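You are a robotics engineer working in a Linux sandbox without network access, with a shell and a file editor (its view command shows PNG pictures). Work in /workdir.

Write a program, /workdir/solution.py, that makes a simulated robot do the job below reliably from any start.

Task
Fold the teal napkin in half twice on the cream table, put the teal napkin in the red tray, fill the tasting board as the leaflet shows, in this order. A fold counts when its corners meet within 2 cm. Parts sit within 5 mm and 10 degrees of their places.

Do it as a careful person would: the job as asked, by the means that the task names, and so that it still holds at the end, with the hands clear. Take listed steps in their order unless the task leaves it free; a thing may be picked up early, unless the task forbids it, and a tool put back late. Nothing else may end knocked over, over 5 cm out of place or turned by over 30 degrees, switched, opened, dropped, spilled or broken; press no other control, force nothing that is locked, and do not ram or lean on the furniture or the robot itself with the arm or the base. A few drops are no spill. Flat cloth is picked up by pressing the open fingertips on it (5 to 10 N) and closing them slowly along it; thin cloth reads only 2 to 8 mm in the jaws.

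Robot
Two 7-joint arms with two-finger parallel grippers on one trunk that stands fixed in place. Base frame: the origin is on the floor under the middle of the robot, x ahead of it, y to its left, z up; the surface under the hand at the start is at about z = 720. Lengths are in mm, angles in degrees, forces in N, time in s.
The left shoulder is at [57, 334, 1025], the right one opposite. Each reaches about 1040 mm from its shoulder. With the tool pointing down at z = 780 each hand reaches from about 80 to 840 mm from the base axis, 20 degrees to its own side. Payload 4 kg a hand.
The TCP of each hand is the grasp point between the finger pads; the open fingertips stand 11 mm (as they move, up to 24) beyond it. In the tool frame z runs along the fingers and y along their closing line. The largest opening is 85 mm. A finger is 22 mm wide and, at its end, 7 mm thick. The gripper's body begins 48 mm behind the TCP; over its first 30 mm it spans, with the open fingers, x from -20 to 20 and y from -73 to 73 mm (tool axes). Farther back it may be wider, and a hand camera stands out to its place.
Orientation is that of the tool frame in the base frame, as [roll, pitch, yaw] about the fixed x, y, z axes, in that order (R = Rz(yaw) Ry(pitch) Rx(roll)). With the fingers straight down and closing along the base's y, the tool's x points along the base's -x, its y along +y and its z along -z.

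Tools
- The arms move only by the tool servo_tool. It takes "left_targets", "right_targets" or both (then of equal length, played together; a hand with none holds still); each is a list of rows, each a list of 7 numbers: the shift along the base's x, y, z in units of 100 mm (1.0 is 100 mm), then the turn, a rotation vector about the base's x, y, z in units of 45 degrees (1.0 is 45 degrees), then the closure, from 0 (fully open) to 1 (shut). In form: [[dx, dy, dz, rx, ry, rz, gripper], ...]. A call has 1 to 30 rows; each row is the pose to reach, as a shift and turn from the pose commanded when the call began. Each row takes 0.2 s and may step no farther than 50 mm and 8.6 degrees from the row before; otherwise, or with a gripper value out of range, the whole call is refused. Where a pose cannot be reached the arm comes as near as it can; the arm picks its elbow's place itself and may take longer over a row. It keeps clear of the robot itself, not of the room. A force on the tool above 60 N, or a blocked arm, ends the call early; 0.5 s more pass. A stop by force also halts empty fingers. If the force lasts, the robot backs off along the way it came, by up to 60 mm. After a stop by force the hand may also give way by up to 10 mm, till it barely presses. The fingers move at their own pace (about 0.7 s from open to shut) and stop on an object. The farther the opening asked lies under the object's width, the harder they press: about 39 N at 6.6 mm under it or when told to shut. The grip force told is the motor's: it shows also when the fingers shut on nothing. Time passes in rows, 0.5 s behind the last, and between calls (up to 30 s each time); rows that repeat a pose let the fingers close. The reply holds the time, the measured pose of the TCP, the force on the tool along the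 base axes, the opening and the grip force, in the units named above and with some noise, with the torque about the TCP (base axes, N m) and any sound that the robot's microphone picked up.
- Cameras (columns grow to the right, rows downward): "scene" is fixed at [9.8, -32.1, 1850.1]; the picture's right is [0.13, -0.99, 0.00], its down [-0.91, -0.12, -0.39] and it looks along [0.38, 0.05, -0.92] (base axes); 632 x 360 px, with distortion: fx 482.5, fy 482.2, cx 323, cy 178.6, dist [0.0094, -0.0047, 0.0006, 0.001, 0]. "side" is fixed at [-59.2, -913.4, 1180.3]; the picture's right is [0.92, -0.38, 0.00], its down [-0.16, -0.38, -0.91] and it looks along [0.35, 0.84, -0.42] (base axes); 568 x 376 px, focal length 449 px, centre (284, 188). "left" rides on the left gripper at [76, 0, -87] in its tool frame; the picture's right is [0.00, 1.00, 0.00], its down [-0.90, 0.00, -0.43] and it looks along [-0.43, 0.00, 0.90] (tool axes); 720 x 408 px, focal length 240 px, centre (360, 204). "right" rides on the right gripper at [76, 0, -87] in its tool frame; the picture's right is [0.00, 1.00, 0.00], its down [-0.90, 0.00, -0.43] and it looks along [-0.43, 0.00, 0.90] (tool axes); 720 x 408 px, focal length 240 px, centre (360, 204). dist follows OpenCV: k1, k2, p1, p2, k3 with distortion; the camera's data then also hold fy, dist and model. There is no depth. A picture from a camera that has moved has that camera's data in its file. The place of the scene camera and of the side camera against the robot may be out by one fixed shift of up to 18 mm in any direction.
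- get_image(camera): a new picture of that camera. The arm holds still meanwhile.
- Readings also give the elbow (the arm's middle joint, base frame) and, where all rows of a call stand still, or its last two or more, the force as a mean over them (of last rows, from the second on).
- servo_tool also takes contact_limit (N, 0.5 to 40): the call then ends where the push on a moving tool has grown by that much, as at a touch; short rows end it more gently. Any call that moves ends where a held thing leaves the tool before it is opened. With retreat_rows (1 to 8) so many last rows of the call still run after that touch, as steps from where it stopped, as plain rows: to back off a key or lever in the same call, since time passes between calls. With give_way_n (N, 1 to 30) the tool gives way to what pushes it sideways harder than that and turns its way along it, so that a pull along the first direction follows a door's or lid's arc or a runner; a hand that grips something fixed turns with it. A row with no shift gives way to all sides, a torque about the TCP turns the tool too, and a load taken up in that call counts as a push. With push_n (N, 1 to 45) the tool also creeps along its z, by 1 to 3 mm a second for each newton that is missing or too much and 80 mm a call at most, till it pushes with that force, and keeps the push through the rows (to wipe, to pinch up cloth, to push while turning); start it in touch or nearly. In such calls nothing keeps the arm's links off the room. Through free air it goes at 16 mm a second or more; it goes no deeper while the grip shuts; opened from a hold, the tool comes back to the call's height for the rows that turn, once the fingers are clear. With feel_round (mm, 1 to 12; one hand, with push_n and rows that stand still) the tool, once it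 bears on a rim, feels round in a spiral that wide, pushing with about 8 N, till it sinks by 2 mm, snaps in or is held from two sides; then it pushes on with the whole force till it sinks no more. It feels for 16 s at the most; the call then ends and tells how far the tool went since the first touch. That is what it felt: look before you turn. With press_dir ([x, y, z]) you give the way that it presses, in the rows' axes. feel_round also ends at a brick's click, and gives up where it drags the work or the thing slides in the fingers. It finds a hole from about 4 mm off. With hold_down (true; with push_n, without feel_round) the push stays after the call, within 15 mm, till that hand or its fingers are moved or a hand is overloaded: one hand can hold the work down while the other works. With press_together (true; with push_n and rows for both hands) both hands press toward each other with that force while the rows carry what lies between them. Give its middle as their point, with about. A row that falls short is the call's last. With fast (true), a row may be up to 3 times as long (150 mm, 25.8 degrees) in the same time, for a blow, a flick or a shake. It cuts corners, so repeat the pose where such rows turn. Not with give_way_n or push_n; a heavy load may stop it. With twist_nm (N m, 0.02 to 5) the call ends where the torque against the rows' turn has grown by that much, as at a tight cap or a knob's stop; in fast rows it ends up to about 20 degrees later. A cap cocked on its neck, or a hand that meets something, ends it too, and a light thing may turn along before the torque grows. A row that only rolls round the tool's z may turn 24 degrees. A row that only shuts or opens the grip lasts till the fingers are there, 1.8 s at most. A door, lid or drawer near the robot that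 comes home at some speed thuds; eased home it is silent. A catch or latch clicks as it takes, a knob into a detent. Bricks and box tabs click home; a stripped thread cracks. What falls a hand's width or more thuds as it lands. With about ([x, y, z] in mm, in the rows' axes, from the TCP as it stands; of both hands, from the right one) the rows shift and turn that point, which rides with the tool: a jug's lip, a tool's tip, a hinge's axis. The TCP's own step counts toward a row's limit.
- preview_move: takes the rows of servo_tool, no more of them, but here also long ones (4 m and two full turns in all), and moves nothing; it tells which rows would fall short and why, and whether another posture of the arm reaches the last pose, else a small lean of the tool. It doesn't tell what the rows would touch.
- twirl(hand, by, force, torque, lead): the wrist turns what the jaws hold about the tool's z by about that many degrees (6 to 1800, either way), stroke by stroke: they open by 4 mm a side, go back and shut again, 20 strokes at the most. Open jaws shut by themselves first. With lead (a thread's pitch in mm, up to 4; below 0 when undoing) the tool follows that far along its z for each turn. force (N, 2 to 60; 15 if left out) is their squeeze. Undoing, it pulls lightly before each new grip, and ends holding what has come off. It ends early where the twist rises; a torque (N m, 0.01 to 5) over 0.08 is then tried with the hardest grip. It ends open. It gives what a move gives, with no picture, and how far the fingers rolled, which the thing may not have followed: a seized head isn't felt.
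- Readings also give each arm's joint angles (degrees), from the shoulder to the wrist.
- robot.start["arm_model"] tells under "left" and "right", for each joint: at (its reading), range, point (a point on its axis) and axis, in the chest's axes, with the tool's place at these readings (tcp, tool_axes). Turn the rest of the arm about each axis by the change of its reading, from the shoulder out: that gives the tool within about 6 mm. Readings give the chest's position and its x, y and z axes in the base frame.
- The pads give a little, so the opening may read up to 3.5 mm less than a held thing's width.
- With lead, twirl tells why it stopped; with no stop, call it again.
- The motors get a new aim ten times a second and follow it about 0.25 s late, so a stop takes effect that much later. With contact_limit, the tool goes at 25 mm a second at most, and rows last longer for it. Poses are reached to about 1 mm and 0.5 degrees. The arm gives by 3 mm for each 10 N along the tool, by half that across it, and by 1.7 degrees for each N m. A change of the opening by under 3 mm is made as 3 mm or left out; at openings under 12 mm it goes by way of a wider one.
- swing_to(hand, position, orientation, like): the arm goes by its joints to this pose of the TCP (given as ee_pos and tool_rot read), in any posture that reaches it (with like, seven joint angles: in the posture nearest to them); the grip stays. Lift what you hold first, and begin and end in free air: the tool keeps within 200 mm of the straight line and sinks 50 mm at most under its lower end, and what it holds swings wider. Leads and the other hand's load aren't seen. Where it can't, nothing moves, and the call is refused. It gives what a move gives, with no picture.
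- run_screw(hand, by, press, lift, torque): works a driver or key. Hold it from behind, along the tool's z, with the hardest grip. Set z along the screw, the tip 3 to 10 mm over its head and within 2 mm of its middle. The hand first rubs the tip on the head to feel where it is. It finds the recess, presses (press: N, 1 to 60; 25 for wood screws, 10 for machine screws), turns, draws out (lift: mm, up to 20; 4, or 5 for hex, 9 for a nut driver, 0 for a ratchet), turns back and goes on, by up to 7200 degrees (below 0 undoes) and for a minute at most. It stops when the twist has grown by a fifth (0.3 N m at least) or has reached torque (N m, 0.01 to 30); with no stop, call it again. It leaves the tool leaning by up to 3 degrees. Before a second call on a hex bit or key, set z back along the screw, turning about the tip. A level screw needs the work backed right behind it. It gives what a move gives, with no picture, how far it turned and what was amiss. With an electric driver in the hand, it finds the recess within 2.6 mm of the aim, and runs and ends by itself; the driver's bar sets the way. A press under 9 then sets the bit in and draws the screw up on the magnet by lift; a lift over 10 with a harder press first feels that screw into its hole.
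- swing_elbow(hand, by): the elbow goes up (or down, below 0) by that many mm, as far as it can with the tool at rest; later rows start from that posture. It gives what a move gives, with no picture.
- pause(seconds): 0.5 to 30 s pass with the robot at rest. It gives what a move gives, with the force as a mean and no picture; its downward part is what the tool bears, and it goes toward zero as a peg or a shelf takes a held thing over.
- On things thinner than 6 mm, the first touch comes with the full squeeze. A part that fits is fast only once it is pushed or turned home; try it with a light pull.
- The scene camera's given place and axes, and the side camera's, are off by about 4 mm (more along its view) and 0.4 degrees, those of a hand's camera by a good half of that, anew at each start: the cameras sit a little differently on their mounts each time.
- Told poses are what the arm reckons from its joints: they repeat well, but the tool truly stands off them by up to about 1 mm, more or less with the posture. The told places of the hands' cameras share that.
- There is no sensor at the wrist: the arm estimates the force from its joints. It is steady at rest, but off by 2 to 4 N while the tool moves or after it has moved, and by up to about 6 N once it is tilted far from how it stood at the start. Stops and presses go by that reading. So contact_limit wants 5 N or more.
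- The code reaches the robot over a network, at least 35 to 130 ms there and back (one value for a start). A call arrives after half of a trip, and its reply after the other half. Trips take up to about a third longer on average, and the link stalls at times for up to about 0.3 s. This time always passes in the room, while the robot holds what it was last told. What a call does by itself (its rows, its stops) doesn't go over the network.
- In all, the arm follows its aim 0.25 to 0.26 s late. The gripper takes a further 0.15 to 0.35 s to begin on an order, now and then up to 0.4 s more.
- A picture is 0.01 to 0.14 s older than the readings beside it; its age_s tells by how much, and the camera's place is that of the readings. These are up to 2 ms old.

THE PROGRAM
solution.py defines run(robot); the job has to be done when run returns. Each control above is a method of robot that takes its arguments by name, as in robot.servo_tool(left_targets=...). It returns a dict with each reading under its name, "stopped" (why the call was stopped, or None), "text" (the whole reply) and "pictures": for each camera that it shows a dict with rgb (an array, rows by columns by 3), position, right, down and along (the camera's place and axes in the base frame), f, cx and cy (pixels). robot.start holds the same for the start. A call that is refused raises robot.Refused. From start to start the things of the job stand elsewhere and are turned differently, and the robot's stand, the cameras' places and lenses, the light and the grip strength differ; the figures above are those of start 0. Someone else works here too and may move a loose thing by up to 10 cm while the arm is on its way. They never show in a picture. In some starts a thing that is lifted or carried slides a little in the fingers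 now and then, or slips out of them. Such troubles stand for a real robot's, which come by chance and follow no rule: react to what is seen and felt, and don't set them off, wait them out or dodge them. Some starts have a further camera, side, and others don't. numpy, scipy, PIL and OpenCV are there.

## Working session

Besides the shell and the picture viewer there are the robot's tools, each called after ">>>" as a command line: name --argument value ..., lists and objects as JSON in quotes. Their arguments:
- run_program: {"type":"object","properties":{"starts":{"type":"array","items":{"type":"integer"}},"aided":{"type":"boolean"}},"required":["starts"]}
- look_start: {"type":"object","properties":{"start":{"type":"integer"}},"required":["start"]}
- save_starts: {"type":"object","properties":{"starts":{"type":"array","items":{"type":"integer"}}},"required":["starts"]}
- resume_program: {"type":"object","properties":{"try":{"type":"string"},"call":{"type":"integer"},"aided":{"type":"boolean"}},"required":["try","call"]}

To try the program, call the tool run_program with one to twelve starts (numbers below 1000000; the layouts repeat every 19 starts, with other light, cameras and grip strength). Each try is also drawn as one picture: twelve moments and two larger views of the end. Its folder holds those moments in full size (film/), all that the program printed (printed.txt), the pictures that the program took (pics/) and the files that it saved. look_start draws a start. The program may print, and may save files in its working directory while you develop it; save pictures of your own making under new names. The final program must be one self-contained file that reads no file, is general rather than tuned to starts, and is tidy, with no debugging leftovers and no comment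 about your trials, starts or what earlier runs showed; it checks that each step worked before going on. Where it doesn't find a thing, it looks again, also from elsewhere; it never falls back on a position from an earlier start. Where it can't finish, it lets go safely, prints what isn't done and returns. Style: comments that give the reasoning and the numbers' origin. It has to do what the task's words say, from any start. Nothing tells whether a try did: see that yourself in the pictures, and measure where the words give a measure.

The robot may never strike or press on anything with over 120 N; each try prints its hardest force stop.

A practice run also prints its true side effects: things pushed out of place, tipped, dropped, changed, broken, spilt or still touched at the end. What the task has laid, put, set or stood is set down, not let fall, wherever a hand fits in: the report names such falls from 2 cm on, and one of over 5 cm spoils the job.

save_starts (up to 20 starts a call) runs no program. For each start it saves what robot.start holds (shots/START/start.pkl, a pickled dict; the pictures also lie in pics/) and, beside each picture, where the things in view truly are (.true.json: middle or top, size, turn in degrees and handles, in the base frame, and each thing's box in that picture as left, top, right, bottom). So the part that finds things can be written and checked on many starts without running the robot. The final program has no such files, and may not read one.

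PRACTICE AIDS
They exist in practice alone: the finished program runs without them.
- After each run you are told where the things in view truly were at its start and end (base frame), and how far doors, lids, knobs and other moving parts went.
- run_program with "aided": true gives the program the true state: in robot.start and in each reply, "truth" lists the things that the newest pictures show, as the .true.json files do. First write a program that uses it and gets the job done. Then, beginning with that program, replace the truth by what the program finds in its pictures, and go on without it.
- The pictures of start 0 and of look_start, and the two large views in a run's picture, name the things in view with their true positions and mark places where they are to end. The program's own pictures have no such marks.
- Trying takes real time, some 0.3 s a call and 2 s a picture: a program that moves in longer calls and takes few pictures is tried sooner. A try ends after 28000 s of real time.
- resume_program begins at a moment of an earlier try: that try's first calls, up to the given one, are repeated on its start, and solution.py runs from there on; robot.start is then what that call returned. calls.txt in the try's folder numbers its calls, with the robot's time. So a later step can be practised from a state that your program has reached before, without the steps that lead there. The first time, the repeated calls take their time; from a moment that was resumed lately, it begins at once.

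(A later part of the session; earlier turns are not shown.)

```bash
cd /workdir; cat src/a_motion.py src/b_room.py
```

```text
from collections import namedtuple
from functools import cached_property, partial

import cv2
import numpy as np
from scipy import ndimage, optimize
from scipy.spatial.transform import Rotation

HANDS = ("left", "right")
OTHER = {"left": "right", "right": "left"}
UP = np.array([0.0, 0.0, 1.0])
FULL_OPEN = 85.0
HAND_CAMERA = np.array([76.0, 0.0, -87.0])   # in the tool's axes


class GiveUp(Exception):
    """A step that cannot be finished; the message says why."""


class Setback(GiveUp):
    """A step that went wrong, but may work when it is tried afresh."""


# ---------------------------------------------------------------- geometry

def unit(v):
    v = np.asarray(v, float)
    return v / max(np.linalg.norm(v), 1e-9)


def norm(v):
    return float(np.linalg.norm(v))


def heading(degrees):
    return np.array([np.cos(np.radians(degrees)), np.sin(np.radians(degrees))])


def bearing(v):
    return float(np.degrees(np.arctan2(v[1], v[0])))


def perp(v):
    return np.array([-v[1], v[0]])


def wrap(angle, period=360.0):
    return (angle + period / 2) % period - period / 2


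def at(xy, z):
    return np.array([xy[0], xy[1], z], float)


def tip_reach(opening):
    """How far the fingertips stand beyond the TCP: 11 mm open, 24 mm shut, on the arc of a 57 mm link."""
    return np.sqrt(57.15 ** 2 - (opening / 2 - 5.5) ** 2) - 32.55


def rotation(source, target):
    """The matrix of the shortest turn that takes one direction to another."""
    axis = np.cross(source, target)
    return Rotation.from_rotvec(unit(axis) * np.arctan2(norm(axis), np.dot(source, target))).as_matrix()


# ------------------------------------------------------------------ motion

class Pose:
    """A hand's aim: TCP, yaw about the vertical, lean and jaw opening.

    At yaw 0 the fingers point down and close along y, and the hand camera looks along +x. The yaw is not wrapped,
    since the last joint is not endless. `lean` is the level direction in which the fingers point, times the
    degrees by which they do so.
    """

    def __init__(self, p, yaw, lean=(0.0, 0.0), opening=FULL_OPEN):
        self.p, self.yaw, self.opening = np.array(p, float), float(yaw), float(opening)
        self.lean = np.array(lean, float)

    @classmethod
    def of(cls, p, axes, near_yaw, opening):
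        """The pose with those tool axes, its yaw within half a turn of `near_yaw`."""
        lean = unit(axes[:2, 2]) * np.degrees(np.arccos(np.clip(-axes[2, 2], -1, 1)))
        turn = cls(p, 0.0, lean).axes.T @ axes
        return cls(p, near_yaw + wrap(-bearing(turn[:2, 0]) - near_yaw), lean, opening)

    def but(self, **changes):
        return Pose(**{**vars(self), **changes})

    def shifted(self, by):
        return self.but(p=self.p + by)

    def turned(self, by):
        """Turned about the vertical, so that what the hand holds upright stays so."""
        return self.but(yaw=self.yaw + by, lean=norm(self.lean) * heading(bearing(self.lean) + by))

    def towards(self, other, t):
        return Pose(**{k: v + t * (getattr(other, k) - v) for k, v in vars(self).items()})

    @property
    def axes(self):
        tilt = Rotation.from_rotvec([self.lean[1], -self.lean[0], 0.0], degrees=True)
        return (tilt * Rotation.from_euler("z", self.yaw, degrees=True)).as_matrix() @ np.diag([-1.0, 1.0, -1.0])


class Arms:
    """The robot's tools in terms of absolute poses."""

    SHOULDER = {"left": np.array([57.0, 334.0, 1025.0]), "right": np.array([57.0, -334.0, 1025.0])}
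    UPPER_ARM, FOREARM, WRIST_BACK = 421.0, 314.0, 310.0   # from the arm model; the last runs from the wrist joint to the TCP
    WRIST_RANGE = (280.0, 715.0)   # shoulder to wrist joint: 260 mm folded up and 734 mm stretched, less margins

    def __init__(self, robot):
        self.robot, self.reply = robot, robot.start
        self.yaw, self.opening = {}, {}
        self.lens = {hand: np.zeros(3) for hand in HANDS}   # how far each camera sits off its told place, in its axes
        for hand in HANDS:
            self.unwrap_yaw(hand)
            self.opening[hand] = min(self.width(hand), FULL_OPEN) if self.squeeze(hand) < 10 else 0.0

    def width(self, hand):
        return self.reply[hand + "_grip_width"]

    def squeeze(self, hand):
        return self.reply[hand + "_finger_force"]

    def force(self, hand):
        return np.array(self.reply.get(hand + "_mean force", self.reply[hand + "_wrist_force"]), float)

    def pose(self, hand):
        """The measured pose, with the opening that was last asked for."""
        axes = Rotation.from_euler("xyz", self.reply[hand + "_tool_rot"], degrees=True).as_matrix()
        return Pose.of(self.reply[hand + "_ee_pos"], axes, self.yaw[hand], self.opening[hand])

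    def overreach(self, hand, pose):
        """The vector by which the wrist would have to lie beyond its range."""
        arm = pose.p - self.WRIST_BACK * pose.axes[:, 2] - self.SHOULDER[hand]
        return unit(arm) * (norm(arm) - np.clip(norm(arm), *self.WRIST_RANGE))

    def wrist_bend(self, hand, pose):
        """The angle between the forearm and the tool when the elbow is up."""
        arm = pose.p - self.WRIST_BACK * pose.axes[:, 2] - self.SHOULDER[hand]
        way, length = unit(arm), np.clip(norm(arm), *self.WRIST_RANGE)
        along = (length ** 2 + self.FOREARM ** 2 - self.UPPER_ARM ** 2) / (2 * length * self.FOREARM)
        forearm = along * way + np.sqrt(1 - along ** 2) * unit(way * way[2] - UP)
        return float(np.degrees(np.arccos(forearm @ pose.axes[:, 2])))

    def reaches(self, hand, pose):
        return not self.overreach(hand, pose).any() and self.wrist_bend(hand, pose) < 110   # that joint ends at 117

    def middle_yaw(self, hand, place):
        """The yaw at which the last joint is in the middle of its range: the camera then faces the shoulder."""
        return bearing(place[:2] - self.SHOULDER[hand][:2]) + (180.0 if hand == "left" else -180.0)

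    def unwrap_yaw(self, hand):
        joint = self.reply[hand + "_joint angles"][6]
        middle = self.middle_yaw(hand, np.array(self.reply[hand + "_ee_pos"]))
        self.yaw[hand] = middle - joint if hand == "left" else middle + joint

    def allowed_yaw(self, hand, place, yaw, period=360.0, near=None):
        """Of the yaws that equal `yaw` up to `period`, the one nearest to `near` that the last joint has room for."""
        middle = self.middle_yaw(hand, place)
        near = self.yaw[hand] if near is None else near
        options = middle + wrap(yaw - middle, period) + period * np.arange(-180 // period - 1, 180 // period + 2)
        return float(min(options, key=lambda y: abs(y - near) + 100 * max(abs(y - middle) - 160, 0)))

    def call(self, tool, **arguments):
        try:
            self.reply = getattr(self.robot, tool)(**arguments)
        except self.robot.Refused as why:
            raise Setback(f"the robot refused a move: {why}") from None
        return self.reply

    def picture(self, hand):
        return View(self.robot.get_image(camera=hand)["pictures"][hand], self.width(hand), self.lens[hand])

    def play(self, rows, **options):
        """Plays one pose per row for each hand in `rows`; returns why it was stopped, or None."""
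        base = {hand: self.pose(hand) for hand in rows}
        count = len(next(iter(rows.values())))
        first = 0
        while first < count:
            # A call takes 30 rows, and its turns must stay under half a revolution to be unambiguous.
            last = first + 1
            while last < min(first + 30, count) and all(abs(rows[h][last].yaw - base[h].yaw) < 150 for h in rows):
                last += 1
            targets = {}
            for hand, poses in rows.items():
                targets[hand + "_targets"] = [self._row(base[hand], pose) for pose in poses[first:last]]
                base[hand] = poses[last - 1]
                self.yaw[hand], self.opening[hand] = base[hand].yaw, base[hand].opening
            stopped = self.call("servo_tool", **targets, **options)["stopped"]
            if stopped:
                return stopped
            if not options and any(norm(self.pose(hand).p - base[hand].p) > 12 for hand in rows):
                return "the arm fell short of its aim"
            first = last
        return None

    @staticmethod
    def _row(base, pose):
        turn = Rotation.from_matrix(pose.axes @ base.axes.T).as_rotvec(degrees=True)
        closure = np.clip(1 - pose.opening / FULL_OPEN, 0, 1)
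        return [float(v) for v in (*(pose.p - base.p) / 100, *turn / 45, closure)]

    def move(self, ways, step=40.0, rest=0, again=True, **options):
        """Moves each hand in `ways` through its poses in straight lines, `step` mm a row, then rests some rows."""
        ways = {hand: way if isinstance(way, list) else [way] for hand, way in ways.items()}
        now = {hand: self.pose(hand) for hand in ways}
        rows = {hand: [] for hand in ways}
        for goals in zip(*ways.values()):
            goals = dict(zip(ways, goals))
            count = 1
            for hand, goal in goals.items():
                turn = np.hypot(goal.yaw - now[hand].yaw, norm(goal.lean - now[hand].lean))
                count = max(count, int(np.ceil(norm(goal.p - now[hand].p) / step)), int(np.ceil(turn / 7.5)))
            for hand, goal in goals.items():
                rows[hand] += [now[hand].towards(goal, (i + 1) / count) for i in range(count)]
            now = goals
        stopped = self.play({hand: poses + poses[-1:] * rest for hand, poses in rows.items()}, **options)
        if stopped and again and any(words in self.reply["text"] for words in ("would meet", "at its end")):
            # The elbows drift as the hands turn. At their highest, each is on its own side and the wrists are least bent.
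            for hand in HANDS:
                self.call("swing_elbow", hand=hand, by=300)
            now = {hand: self.pose(hand) for hand in rows}
            reached = np.argmin(np.sum([[norm(pose.p - now[hand].p) + abs(pose.yaw - now[hand].yaw) for pose in rows[hand]]
                                        for hand in rows], axis=0))
            return self.move({hand: poses[reached:] for hand, poses in rows.items()}, step, rest, False, **options)
        return stopped


# ------------------------------------------------------------------ vision

# Each colour's middle and spread in `tint`, as red less green, blue less green, and green.
COLOURS = {
    "table": ((0.0, -0.02, -0.1), (0.05, 0.07, 0.6)),
    "white": ((-0.04, 0.17, -0.1), (0.06, 0.1, 0.5)),
    "wood": ((0.26, -0.24, -0.6), (0.14, 0.15, 0.9)),
    "red": ((0.9, 0.07, -1.1), (0.42, 0.25, 1.4)),
    "vanilla": ((0.0, -0.06, 0.0), (0.05, 0.09, 0.4)),
    "strawberry": ((0.3, 0.19, -0.25), (0.17, 0.1, 0.5)),
    "chocolate": ((0.24, -0.03, -1.05), (0.15, 0.1, 0.5)),
    "number": ((0.45, -0.65, -0.4), (0.22, 0.35, 0.6)),
    "wafer": ((0.2, -0.4, -0.5), (0.15, 0.22, 1.0)),
    "spoon": ((-0.8, 0.12, -0.3), (0.45, 0.3, 0.9)),
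}


class View:
    """A picture with its camera: goes between pixels and places in the base frame."""

    def __init__(self, picture, opening=None, shift=(0.0, 0.0, 0.0)):
        self.rgb, self.opening, self.shades = np.asarray(picture["rgb"], np.uint8), opening, {}
        self.axes = np.array([picture["right"], picture["down"], picture["along"]], float)
        self.position = np.array(picture["position"], float) + shift @ self.axes
        self.matrix = np.array([[picture["f"], 0, picture["cx"]],
                                [0, picture.get("fy", picture["f"]), picture["cy"]], [0, 0, 1]], float)
        # cx and cy count from the picture's corner, array indices from the middle of the first pixel.
        self.matrix[:2, 2] -= 0.5
        self.dist = np.array(picture.get("dist", np.zeros(5)), float)

    def pixels(self, points):
        local = (np.asarray(points, float) - self.position) @ self.axes.T
        depth = np.maximum(local[..., 2], 1e-3)
        x, y = np.clip(local[..., 0] / depth, -3, 3), np.clip(local[..., 1] / depth, -3, 3)
        k1, k2, p1, p2, k3 = self.dist
        r2 = x * x + y * y
        radial = 1 + r2 * (k1 + r2 * (k2 + r2 * k3))
        x, y = x * radial + 2 * p1 * x * y + p2 * (r2 + 2 * x * x), y * radial + p1 * (r2 + 2 * y * y) + 2 * p2 * x * y
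        return np.stack([self.matrix[0, 2] + self.matrix[0, 0] * x, self.matrix[1, 2] + self.matrix[1, 1] * y], -1)

    def rays(self, pixels):
        pixels = np.asarray(pixels, float)
        flat = cv2.undistortPoints(pixels.reshape(-1, 1, 2), self.matrix, self.dist).reshape(pixels.shape)
        return np.concatenate([flat, np.ones_like(flat[..., :1])], -1) @ self.axes

    def on_plane(self, pixels, z):
        """The x and y at which the pixels' rays meet the level plane at height z."""
        rays = self.rays(pixels)
        return self.position[:2] + rays[..., :2] * ((z - self.position[2]) / np.minimum(rays[..., 2:], -1e-3))

    def sample(self, points, image=None):
        """The picture (or an image of its size) at an array of places; 0 outside it."""
        where = self.pixels(points).astype(np.float32)
        return cv2.remap(self.rgb if image is None else image, where[..., 0], where[..., 1], cv2.INTER_LINEAR)

    @cached_property
    def clear(self):
        """1 where the picture shows the room, 0 where a hand camera sees its own fingers."""
        rows, columns = np.indices(self.rgb.shape[:2])
        if self.opening is None:
            return np.ones(rows.shape, np.float32)
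        # The fingertips are 120 mm from the lens, so 2 px to the mm; their links slope away down the picture.
        aside = np.abs(columns - self.matrix[0, 2]) - self.opening
        tips = 222 + 15 * (self.opening / FULL_OPEN) ** 3
        fingers = (aside > -10) & (rows > tips + 0.5 * np.maximum(aside - 45, 0))
        return (~fingers & (rows < 365)).astype(np.float32)

    @cached_property
    def logs(self):
        """Log of red, green and blue: differences of these do not change with the brightness."""
        return np.log(cv2.GaussianBlur(self.rgb.astype(np.float32), (0, 0), 0.7) + 8)

    @cached_property
    def tint(self):
        """`logs` less those of the table, which takes out the light's and the camera's colour cast."""
        logs = self.logs[::6, ::6]
        places = self.on_plane(6.0 * np.moveaxis(np.indices(logs.shape[:2])[::-1], 0, -1), TABLE)
        red, blue = logs[..., 0] - logs[..., 1], logs[..., 2] - logs[..., 1]
        cream = (self.clear[::6, ::6] > 0) & (logs[..., 1] > np.log(70)) & (np.abs(red - 0.08) < 0.2) & (blue > -0.55)
        cream &= (np.abs(places[..., 0] - 540) < 270) & (np.abs(places[..., 1]) < 550)
        return self.logs - (np.median(logs[cream], axis=0) if cream.sum() > 30 else np.float32([5.25, 5.2, 5.0]))

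    @cached_property
    def teal(self):
        """About 0.85 on teal things and 0.25 in their sheen; 0.1 on grey ones, 0 on the table."""
        return self.tint @ np.array([-1, 0.5, 0.5], np.float32)
< truncated lines 318-322 >
....tint @ np.array([-0.5, 1.5, -1], np.float32)) * (self.teal < 0.1)

    def shade(self, name):
        """How well, from 0 to 1, each pixel fits a colour, an "edge" or a small "dark" spot, or does "not"."""
        if name not in self.shades:
            green = self.tint[..., 1]
            if name.startswith("not "):
                fit = 1 - self.shade(name[4:])
            elif name == "dark":
                disc = cv2.getStructuringElement(cv2.MORPH_ELLIPSE, (25, 25))
                fit = cv2.morphologyEx(green, cv2.MORPH_BLACKHAT, disc) / 0.5 - 0.2
            elif name == "edge":
                smooth = cv2.GaussianBlur(self.tint, (0, 0), 1.0)
                fit = cv2.morphologyEx(smooth, cv2.MORPH_GRADIENT, np.ones((3, 3))).max(-1) / 0.09 - 0.35
            else:
                middle, spread = np.float32(COLOURS[name])
                colour = np.stack([self.tint[..., 0] - green, self.tint[..., 2] - green, green], -1)
                fit = 2 - np.sum(((colour - middle) / spread) ** 2, axis=-1)
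            self.shades[name] = np.clip(fit, 0, 1) * self.shows(name)
        return self.shades[name]

    def shows(self, name):
        """1 where a shade can be judged; the napkin may hide the red of the tray."""
        return self.clear * (self.teal < 0.2) if name.endswith("red") else self.clear

    def hole(self, mouth, radius, within=6.0):
        """Where the dark hole lies that is expected at the place `mouth`; None if there is none."""
        steps = np.arange(-within - radius - 3, within + radius + 3.1, 0.2)
        patch = mouth + np.stack(np.meshgrid(steps, steps, [0.0], indexing="ij"), -1)[:, :, 0]
        light, clear = self.sample(patch, self.logs[..., 0]), self.sample(patch, self.clear)
        reach = round((radius + 2.5) / 0.2)
        distance = 0.2 * np.hypot(*np.mgrid[-reach:reach + 1, -reach:reach + 1])
        inside, around = distance < radius, (distance >= radius) & (distance < radius + 2.5)
        # One side of a hole's wall is lit. Cutting off the deepest black keeps the other side from pulling the fit over.
        light = np.maximum(light, np.percentile(light, 60) - 0.6)
        contrast = cv2.matchTemplate(light, np.float32(around / around.sum() - inside / inside.sum()), cv2.TM_CCORR)
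        contrast[cv2.matchTemplate(clear, np.float32(inside / inside.sum()), cv2.TM_CCORR) < 0.99] = 0
        best = np.unravel_index(np.argmax(contrast), contrast.shape)
        found = patch[best[0] + reach, best[1] + reach]
        dbg.contrast = contrast.max()  #D
        return found if contrast.max() > 0.15 and norm(found - mouth) < within else None

    def peg_end(self, foot, radius):
        """Where a held peg ends that is expected to end at the place `foot`, before bare table; None if nowhere."""
        # Cast on the level of its end, the peg is a band that runs away from the camera.
        towards, steps = unit((self.position - foot)[:2]), np.arange(-18, 18, 0.2)
        patch = foot[:2] + steps[:, None, None] * towards + steps[None, :, None] * perp(towards)
        tint = self.sample(np.dstack([patch, np.full(patch.shape[:2], foot[2])]), self.tint)
        hue = tint[..., ::2] - tint[..., 1:2]
        band = (np.linalg.norm(hue - np.median(hue, axis=(0, 1)), axis=-1) > 0.15) & (np.abs(steps) < 9)
        last = np.argmax(0.2 * band.sum(1) < 2.6)
        if last < 10:
            return None
        end = band[max(last - 35, 0):last].sum(0)
        dbg.band = 0.2 * end.sum() / 35  #D
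        return at(foot[:2] + (steps[last] - radius) * towards + (end @ steps) / end.sum() * perp(towards), foot[2])

    def covered_by(self, box, slanted=False):
        """The pixels that a box takes up; a slanted one is a wedge that rises along its first axis."""
        foot = box.corners()
        points = [at(p, TABLE) for p in foot] + [at(p, TABLE + box.height) for p in (foot[1:3] if slanted else foot)]
        points = np.array([a + t * (b - a) for a in points for b in points for t in np.linspace(0, 0.5, 6)])
        points = points[(points - self.position) @ self.axes[2] > 20]
        mask = np.zeros(self.rgb.shape[:2], np.uint8)
        if len(points) > 2:
            cv2.fillConvexPoly(mask, cv2.convexHull(self.pixels(points).astype(np.int32)), 1)
        return mask > 0


# -------------------------------------------------------------------- room

TABLE = 720.0        # height of the table top
TIP = 24.0           # fingertips beyond the TCP at openings under 40 mm
FLAVOURS = ("vanilla", "strawberry", "chocolate")   # the leaflet's order, from left to right


class Box:
    """An upright prism on the table: a turned rectangle, its outline grown by `radius`, `height` mm tall."""

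    def __init__(self, centre, yaw, size, height, radius=0.0):
        self.centre, self.yaw, self.size = np.array(centre[:2], float), float(yaw), np.array(size, float)
        self.height, self.radius = height, radius

    @property
    def axes(self):
        return np.array([heading(self.yaw), heading(self.yaw + 90)])

    def place(self, local):
        return self.centre + np.asarray(local, float) @ self.axes

    def local(self, xy):
        return (np.asarray(xy, float)[..., :2] - self.centre) @ self.axes.T

    def corners(self):
        return self.place(np.array([[-1, -1], [1, -1], [1, 1], [-1, 1]]) * self.size / 2)

    def distance(self, points):
        """From places (x, y) to the footprint, below 0 inside it; from places (x, y, z) to the solid."""
        points = np.asarray(points, float)
        over = np.abs(self.local(points)) - self.size / 2
        flat = np.linalg.norm(np.maximum(over, 0), axis=-1) + np.minimum(over.max(-1), 0) - self.radius
        if points.shape[-1] == 2:
            return flat
        above = points[..., 2] - TABLE - self.height
        return np.where(above > 0, np.hypot(np.maximum(flat, 0), above), np.maximum(flat, above))


def hand_balls(pose):
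    """Balls (centres, radii) that enclose a hand, with its camera and wrist."""
    half, reach = pose.opening / 2, tip_reach(pose.opening)
    balls = [(0, 0, z, 48) for z in (-100, -150, -200, -250, -310)]
    balls += [(76, 0, -87, 27), (55, 25, -195, 36), (55, -25, -195, 36), (-55, 0, -140, 25)]
    for side in (1, -1):
        balls += [(x, side * (half + 3.5), reach - z, 5) for x in (-6, 6) for z in (5, 15, 25)]
        balls += [(0, side * (half + 12), reach - 45, 15), (0, side * (0.5 * half + 33), reach - 65, 17),
                  (0, side * (0.2 * half + 46), -68, 20)]
    balls = np.array(balls, float)
    return pose.p + balls[:, :3] @ pose.axes.T, balls[:, 3]


def hands_gap(one, other):
    (p, r), (q, s) = hand_balls(one), hand_balls(other)
    return float(np.min(np.linalg.norm(p[:, None] - q, axis=2) - r[:, None] - s))


class Room:
    """What is known to stand on the table."""

    def __init__(self):
        self.table = None
        self.things = {}            # name: Box
        self.slots = dict(SLOTS)    # the pegs that are still in the rack

    @property
    def near_edge(self):
        """The x of the table's edge on the robot's side."""
        return self.table.corners()[0, 0]

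    def rack_pegs(self):
        rack = self.things["rack"]
        return [(kind, peg_box(kind, rack.place((0, y)), rack.yaw, RACK_FLOOR)) for y, kind in self.slots.items()]

    def leaflet_steps(self):
        """The leaflet leans back, so it is taken as a flight of steps."""
        box = self.things["leaflet"]
        return [Box(box.place([box.size[0] * i / 16, 0]), box.yaw, box.size * [1 - i / 8, 1], box.height * (i + 1) / 8) for i in range(8)]

    def solids(self, without=()):
        """The things as boxes. A hand that works at the rack leaves its box out, and gets its block and pegs instead."""
        solids = []
        for name, box in self.things.items():
            if name == "leaflet":
                solids += self.leaflet_steps()
            elif name == "tray" and name not in without:
                solids += [Box(box.place(112 * heading(90 * k)), box.yaw + 90 * k, (6, 226), box.height) for k in range(4)]
            elif name not in without:
                solids.append(box)
            elif name == "rack":
                solids += [Box(box.centre, box.yaw, box.size, RACK_TOP)] + [peg for _, peg in self.rack_pegs()]
        return solids

    def floor(self, places):
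        """How high above the table a taster would stand at each place: on the board, or in one of its wells."""
        board = self.things["board"]
        well = np.min([np.linalg.norm(board.local(places) - local, axis=-1) for local in WELLS.values()], axis=0)
        return BOARD_TOP * (board.distance(places) < 0) - WELL_DEPTH * (well < 10)

    def gap(self, points, without=()):
        return np.min([np.full(np.shape(points)[:-1], 999.0)] + [box.distance(points) for box in self.solids(without)], axis=0)

    def hand_gap(self, pose, without=()):
        centres, radii = hand_balls(pose)
        wall = self.table.corners()[1, 0] - centres[:, 0]
        return float(np.min(np.minimum(self.gap(centres, without), wall) - radii))


class Job:
    """The arms, the room, and the moves that need both."""

    def __init__(self, arms, room):
        self.arms, self.room = arms, room
        self.loads = {}   # for a hand that carries a part: how far that hangs below the TCP, and its radius

    def leaning(self, hand, point, beyond, yaw, opening, level=False):
        """The pose that has `point` on its axis, `beyond` mm past the TCP, and leans only as far as reach needs.

        With `level` it leans about the closing line alone, so that both fingertips stay equally high.
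        """
        way = unit(self.arms.overreach(hand, Pose(point + beyond * UP, yaw))[:2])
        if level:
            way = heading(yaw) * np.sign(heading(yaw) @ way)
        for degrees in range(0, 46, 3):
            pose = Pose(point, yaw, way * degrees, opening)
            pose.p = point - beyond * pose.axes[:, 2]
            if self.arms.reaches(hand, pose):
                break
        return pose

    def fingertips_at(self, hand, point, yaw, opening, level=False):
        return self.leaning(hand, point, TIP, yaw, opening, level)

    def in_reach(self, hand, pose):
        """The pose, leaning about its fingertips if the arm could not reach it otherwise."""
        if self.arms.reaches(hand, pose):
            return pose
        return self.fingertips_at(hand, pose.p + TIP * pose.axes[:, 2], pose.yaw, pose.opening)

    def camera_over(self, hand, xy, height, yaw):
        """A pose whose camera is `height` above the table and has xy in the middle of what the fingers leave free."""
        # The camera is 76 mm to the side of the TCP and 87 mm above it; that middle is 9 degrees off the tool's axis.
        return self.leaning(hand, at(xy + (76 - 0.15 * height) * heading(yaw), TABLE), height - 87, yaw, FULL_OPEN)

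    def gap(self, hand, pose, without=()):
        """A pose's clearance from the room and, less a margin, from the other hand."""
        return min(self.room.hand_gap(pose, without), hands_gap(pose, self.arms.pose(OTHER[hand])) - 20)

    def route(self, hand, goal, without=()):
        """The way up, across and down to `goal`, high enough for the hand and for its load."""
        now, (below, load_radius) = self.arms.pose(hand), self.loads.get(hand, (0.0, 0.0))
        if hand in self.loads:
            goal = goal.but(opening=now.opening)
        start, end = now.but(p=at(now.p, 0), opening=goal.opening), goal.but(p=at(goal.p, 0))
        way = [start.towards(end, t) for t in np.linspace(0, 1, 25)]
        centres, radii = map(np.concatenate, zip(*map(hand_balls, way)))
        centres = np.concatenate([centres, [pose.p - below * UP for pose in way]])
        radii = np.concatenate([radii, np.full(len(way), load_radius)])
        height = max(now.p[2], goal.p[2])
        while height < 1080 and np.min(self.room.gap(centres + height * UP, without) - radii) < 15:
            height += 10
        start, end = (pose.shifted(height * UP) for pose in (start, end))
        if hand not in self.loads:
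            start, end = (pose if self.arms.wrist_bend(hand, pose) < 105 else pose.but(lean=(0, 0)) for pose in (start, end))
        return [pose.shifted(-self.arms.overreach(hand, pose)) for pose in (start, end)] + [goal]

    def travel(self, hand, goal, without=()):
        """Goes to `goal`; if the other hand is idle and near the way, that one is parked first."""
        start, end, goal = self.route(hand, goal, without)
        other = self.arms.pose(OTHER[hand])
        if OTHER[hand] not in self.loads and other.opening > 30 and other.p[2] > TABLE + 120:
            if min(hands_gap(pose, other) for pose in (start.towards(end, 0.5), end, goal)) < 70:
                self.park(OTHER[hand])
        self.go({hand: [start, end, goal]}, step=32 if hand in self.loads else 45)

    def go(self, ways, **options):
        stopped = self.arms.move(ways, **options)
        if stopped:
            raise Setback(stopped)

    @staticmethod
    def retry(action, recover, times=3):
        for attempt in range(times):
            try:
                if attempt:
                    recover()
                return action()
            except Setback as why:
                dbg.log('SETBACK', why)  #D
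                reason = str(why)
        raise GiveUp(reason)

    def lift(self, hand):
        """Takes a hand straight up, out of whatever it was at; unless it has a load, it opens a little first."""
        now = self.arms.pose(hand)
        if hand not in self.loads:
            now.opening = min(max(self.arms.width(hand) + 15, now.opening), FULL_OPEN)
            self.arms.move({hand: now}, rest=2)
        if now.p[2] < TABLE + 180:
            self.arms.move({hand: now.shifted(70 * UP)}, step=20)

    def straighten(self, hand):
        """Brings an arm that is in free air to its usual posture, with the elbow up."""
        side = 1 if hand == "left" else -1
        self.arms.call("swing_to", hand=hand, position=[340, side * 400 - 70, 1050], orientation=[180, 0, -90 * side],
                       like=[0, 20, -10, 90, 5, 70, 80])
        self.arms.unwrap_yaw(hand)

    def view(self, hand, xy, height, yaw):
        """A picture of a place from above; since it tells where it was taken, the arm need not get all the way."""
        try:
            self.travel(hand, self.camera_over(hand, xy, height, yaw))
        except Setback:
            if self.arms.pose(hand).p[2] < TABLE + 150:
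                raise
        return self.arms.picture(hand)

    def park(self, hand):
        """Takes a hand up and to its own side, out of the other arm's way and of its camera's view."""
        side = 1 if hand == "left" else -1
        goal = Pose([340, side * 400 - 70, 1050], side * 90)
        if norm(self.arms.pose(hand).p - goal.p) > 20 and self.arms.move({hand: self.route(hand, goal)}, step=45):
            self.lift(hand)
            self.straighten(hand)
```

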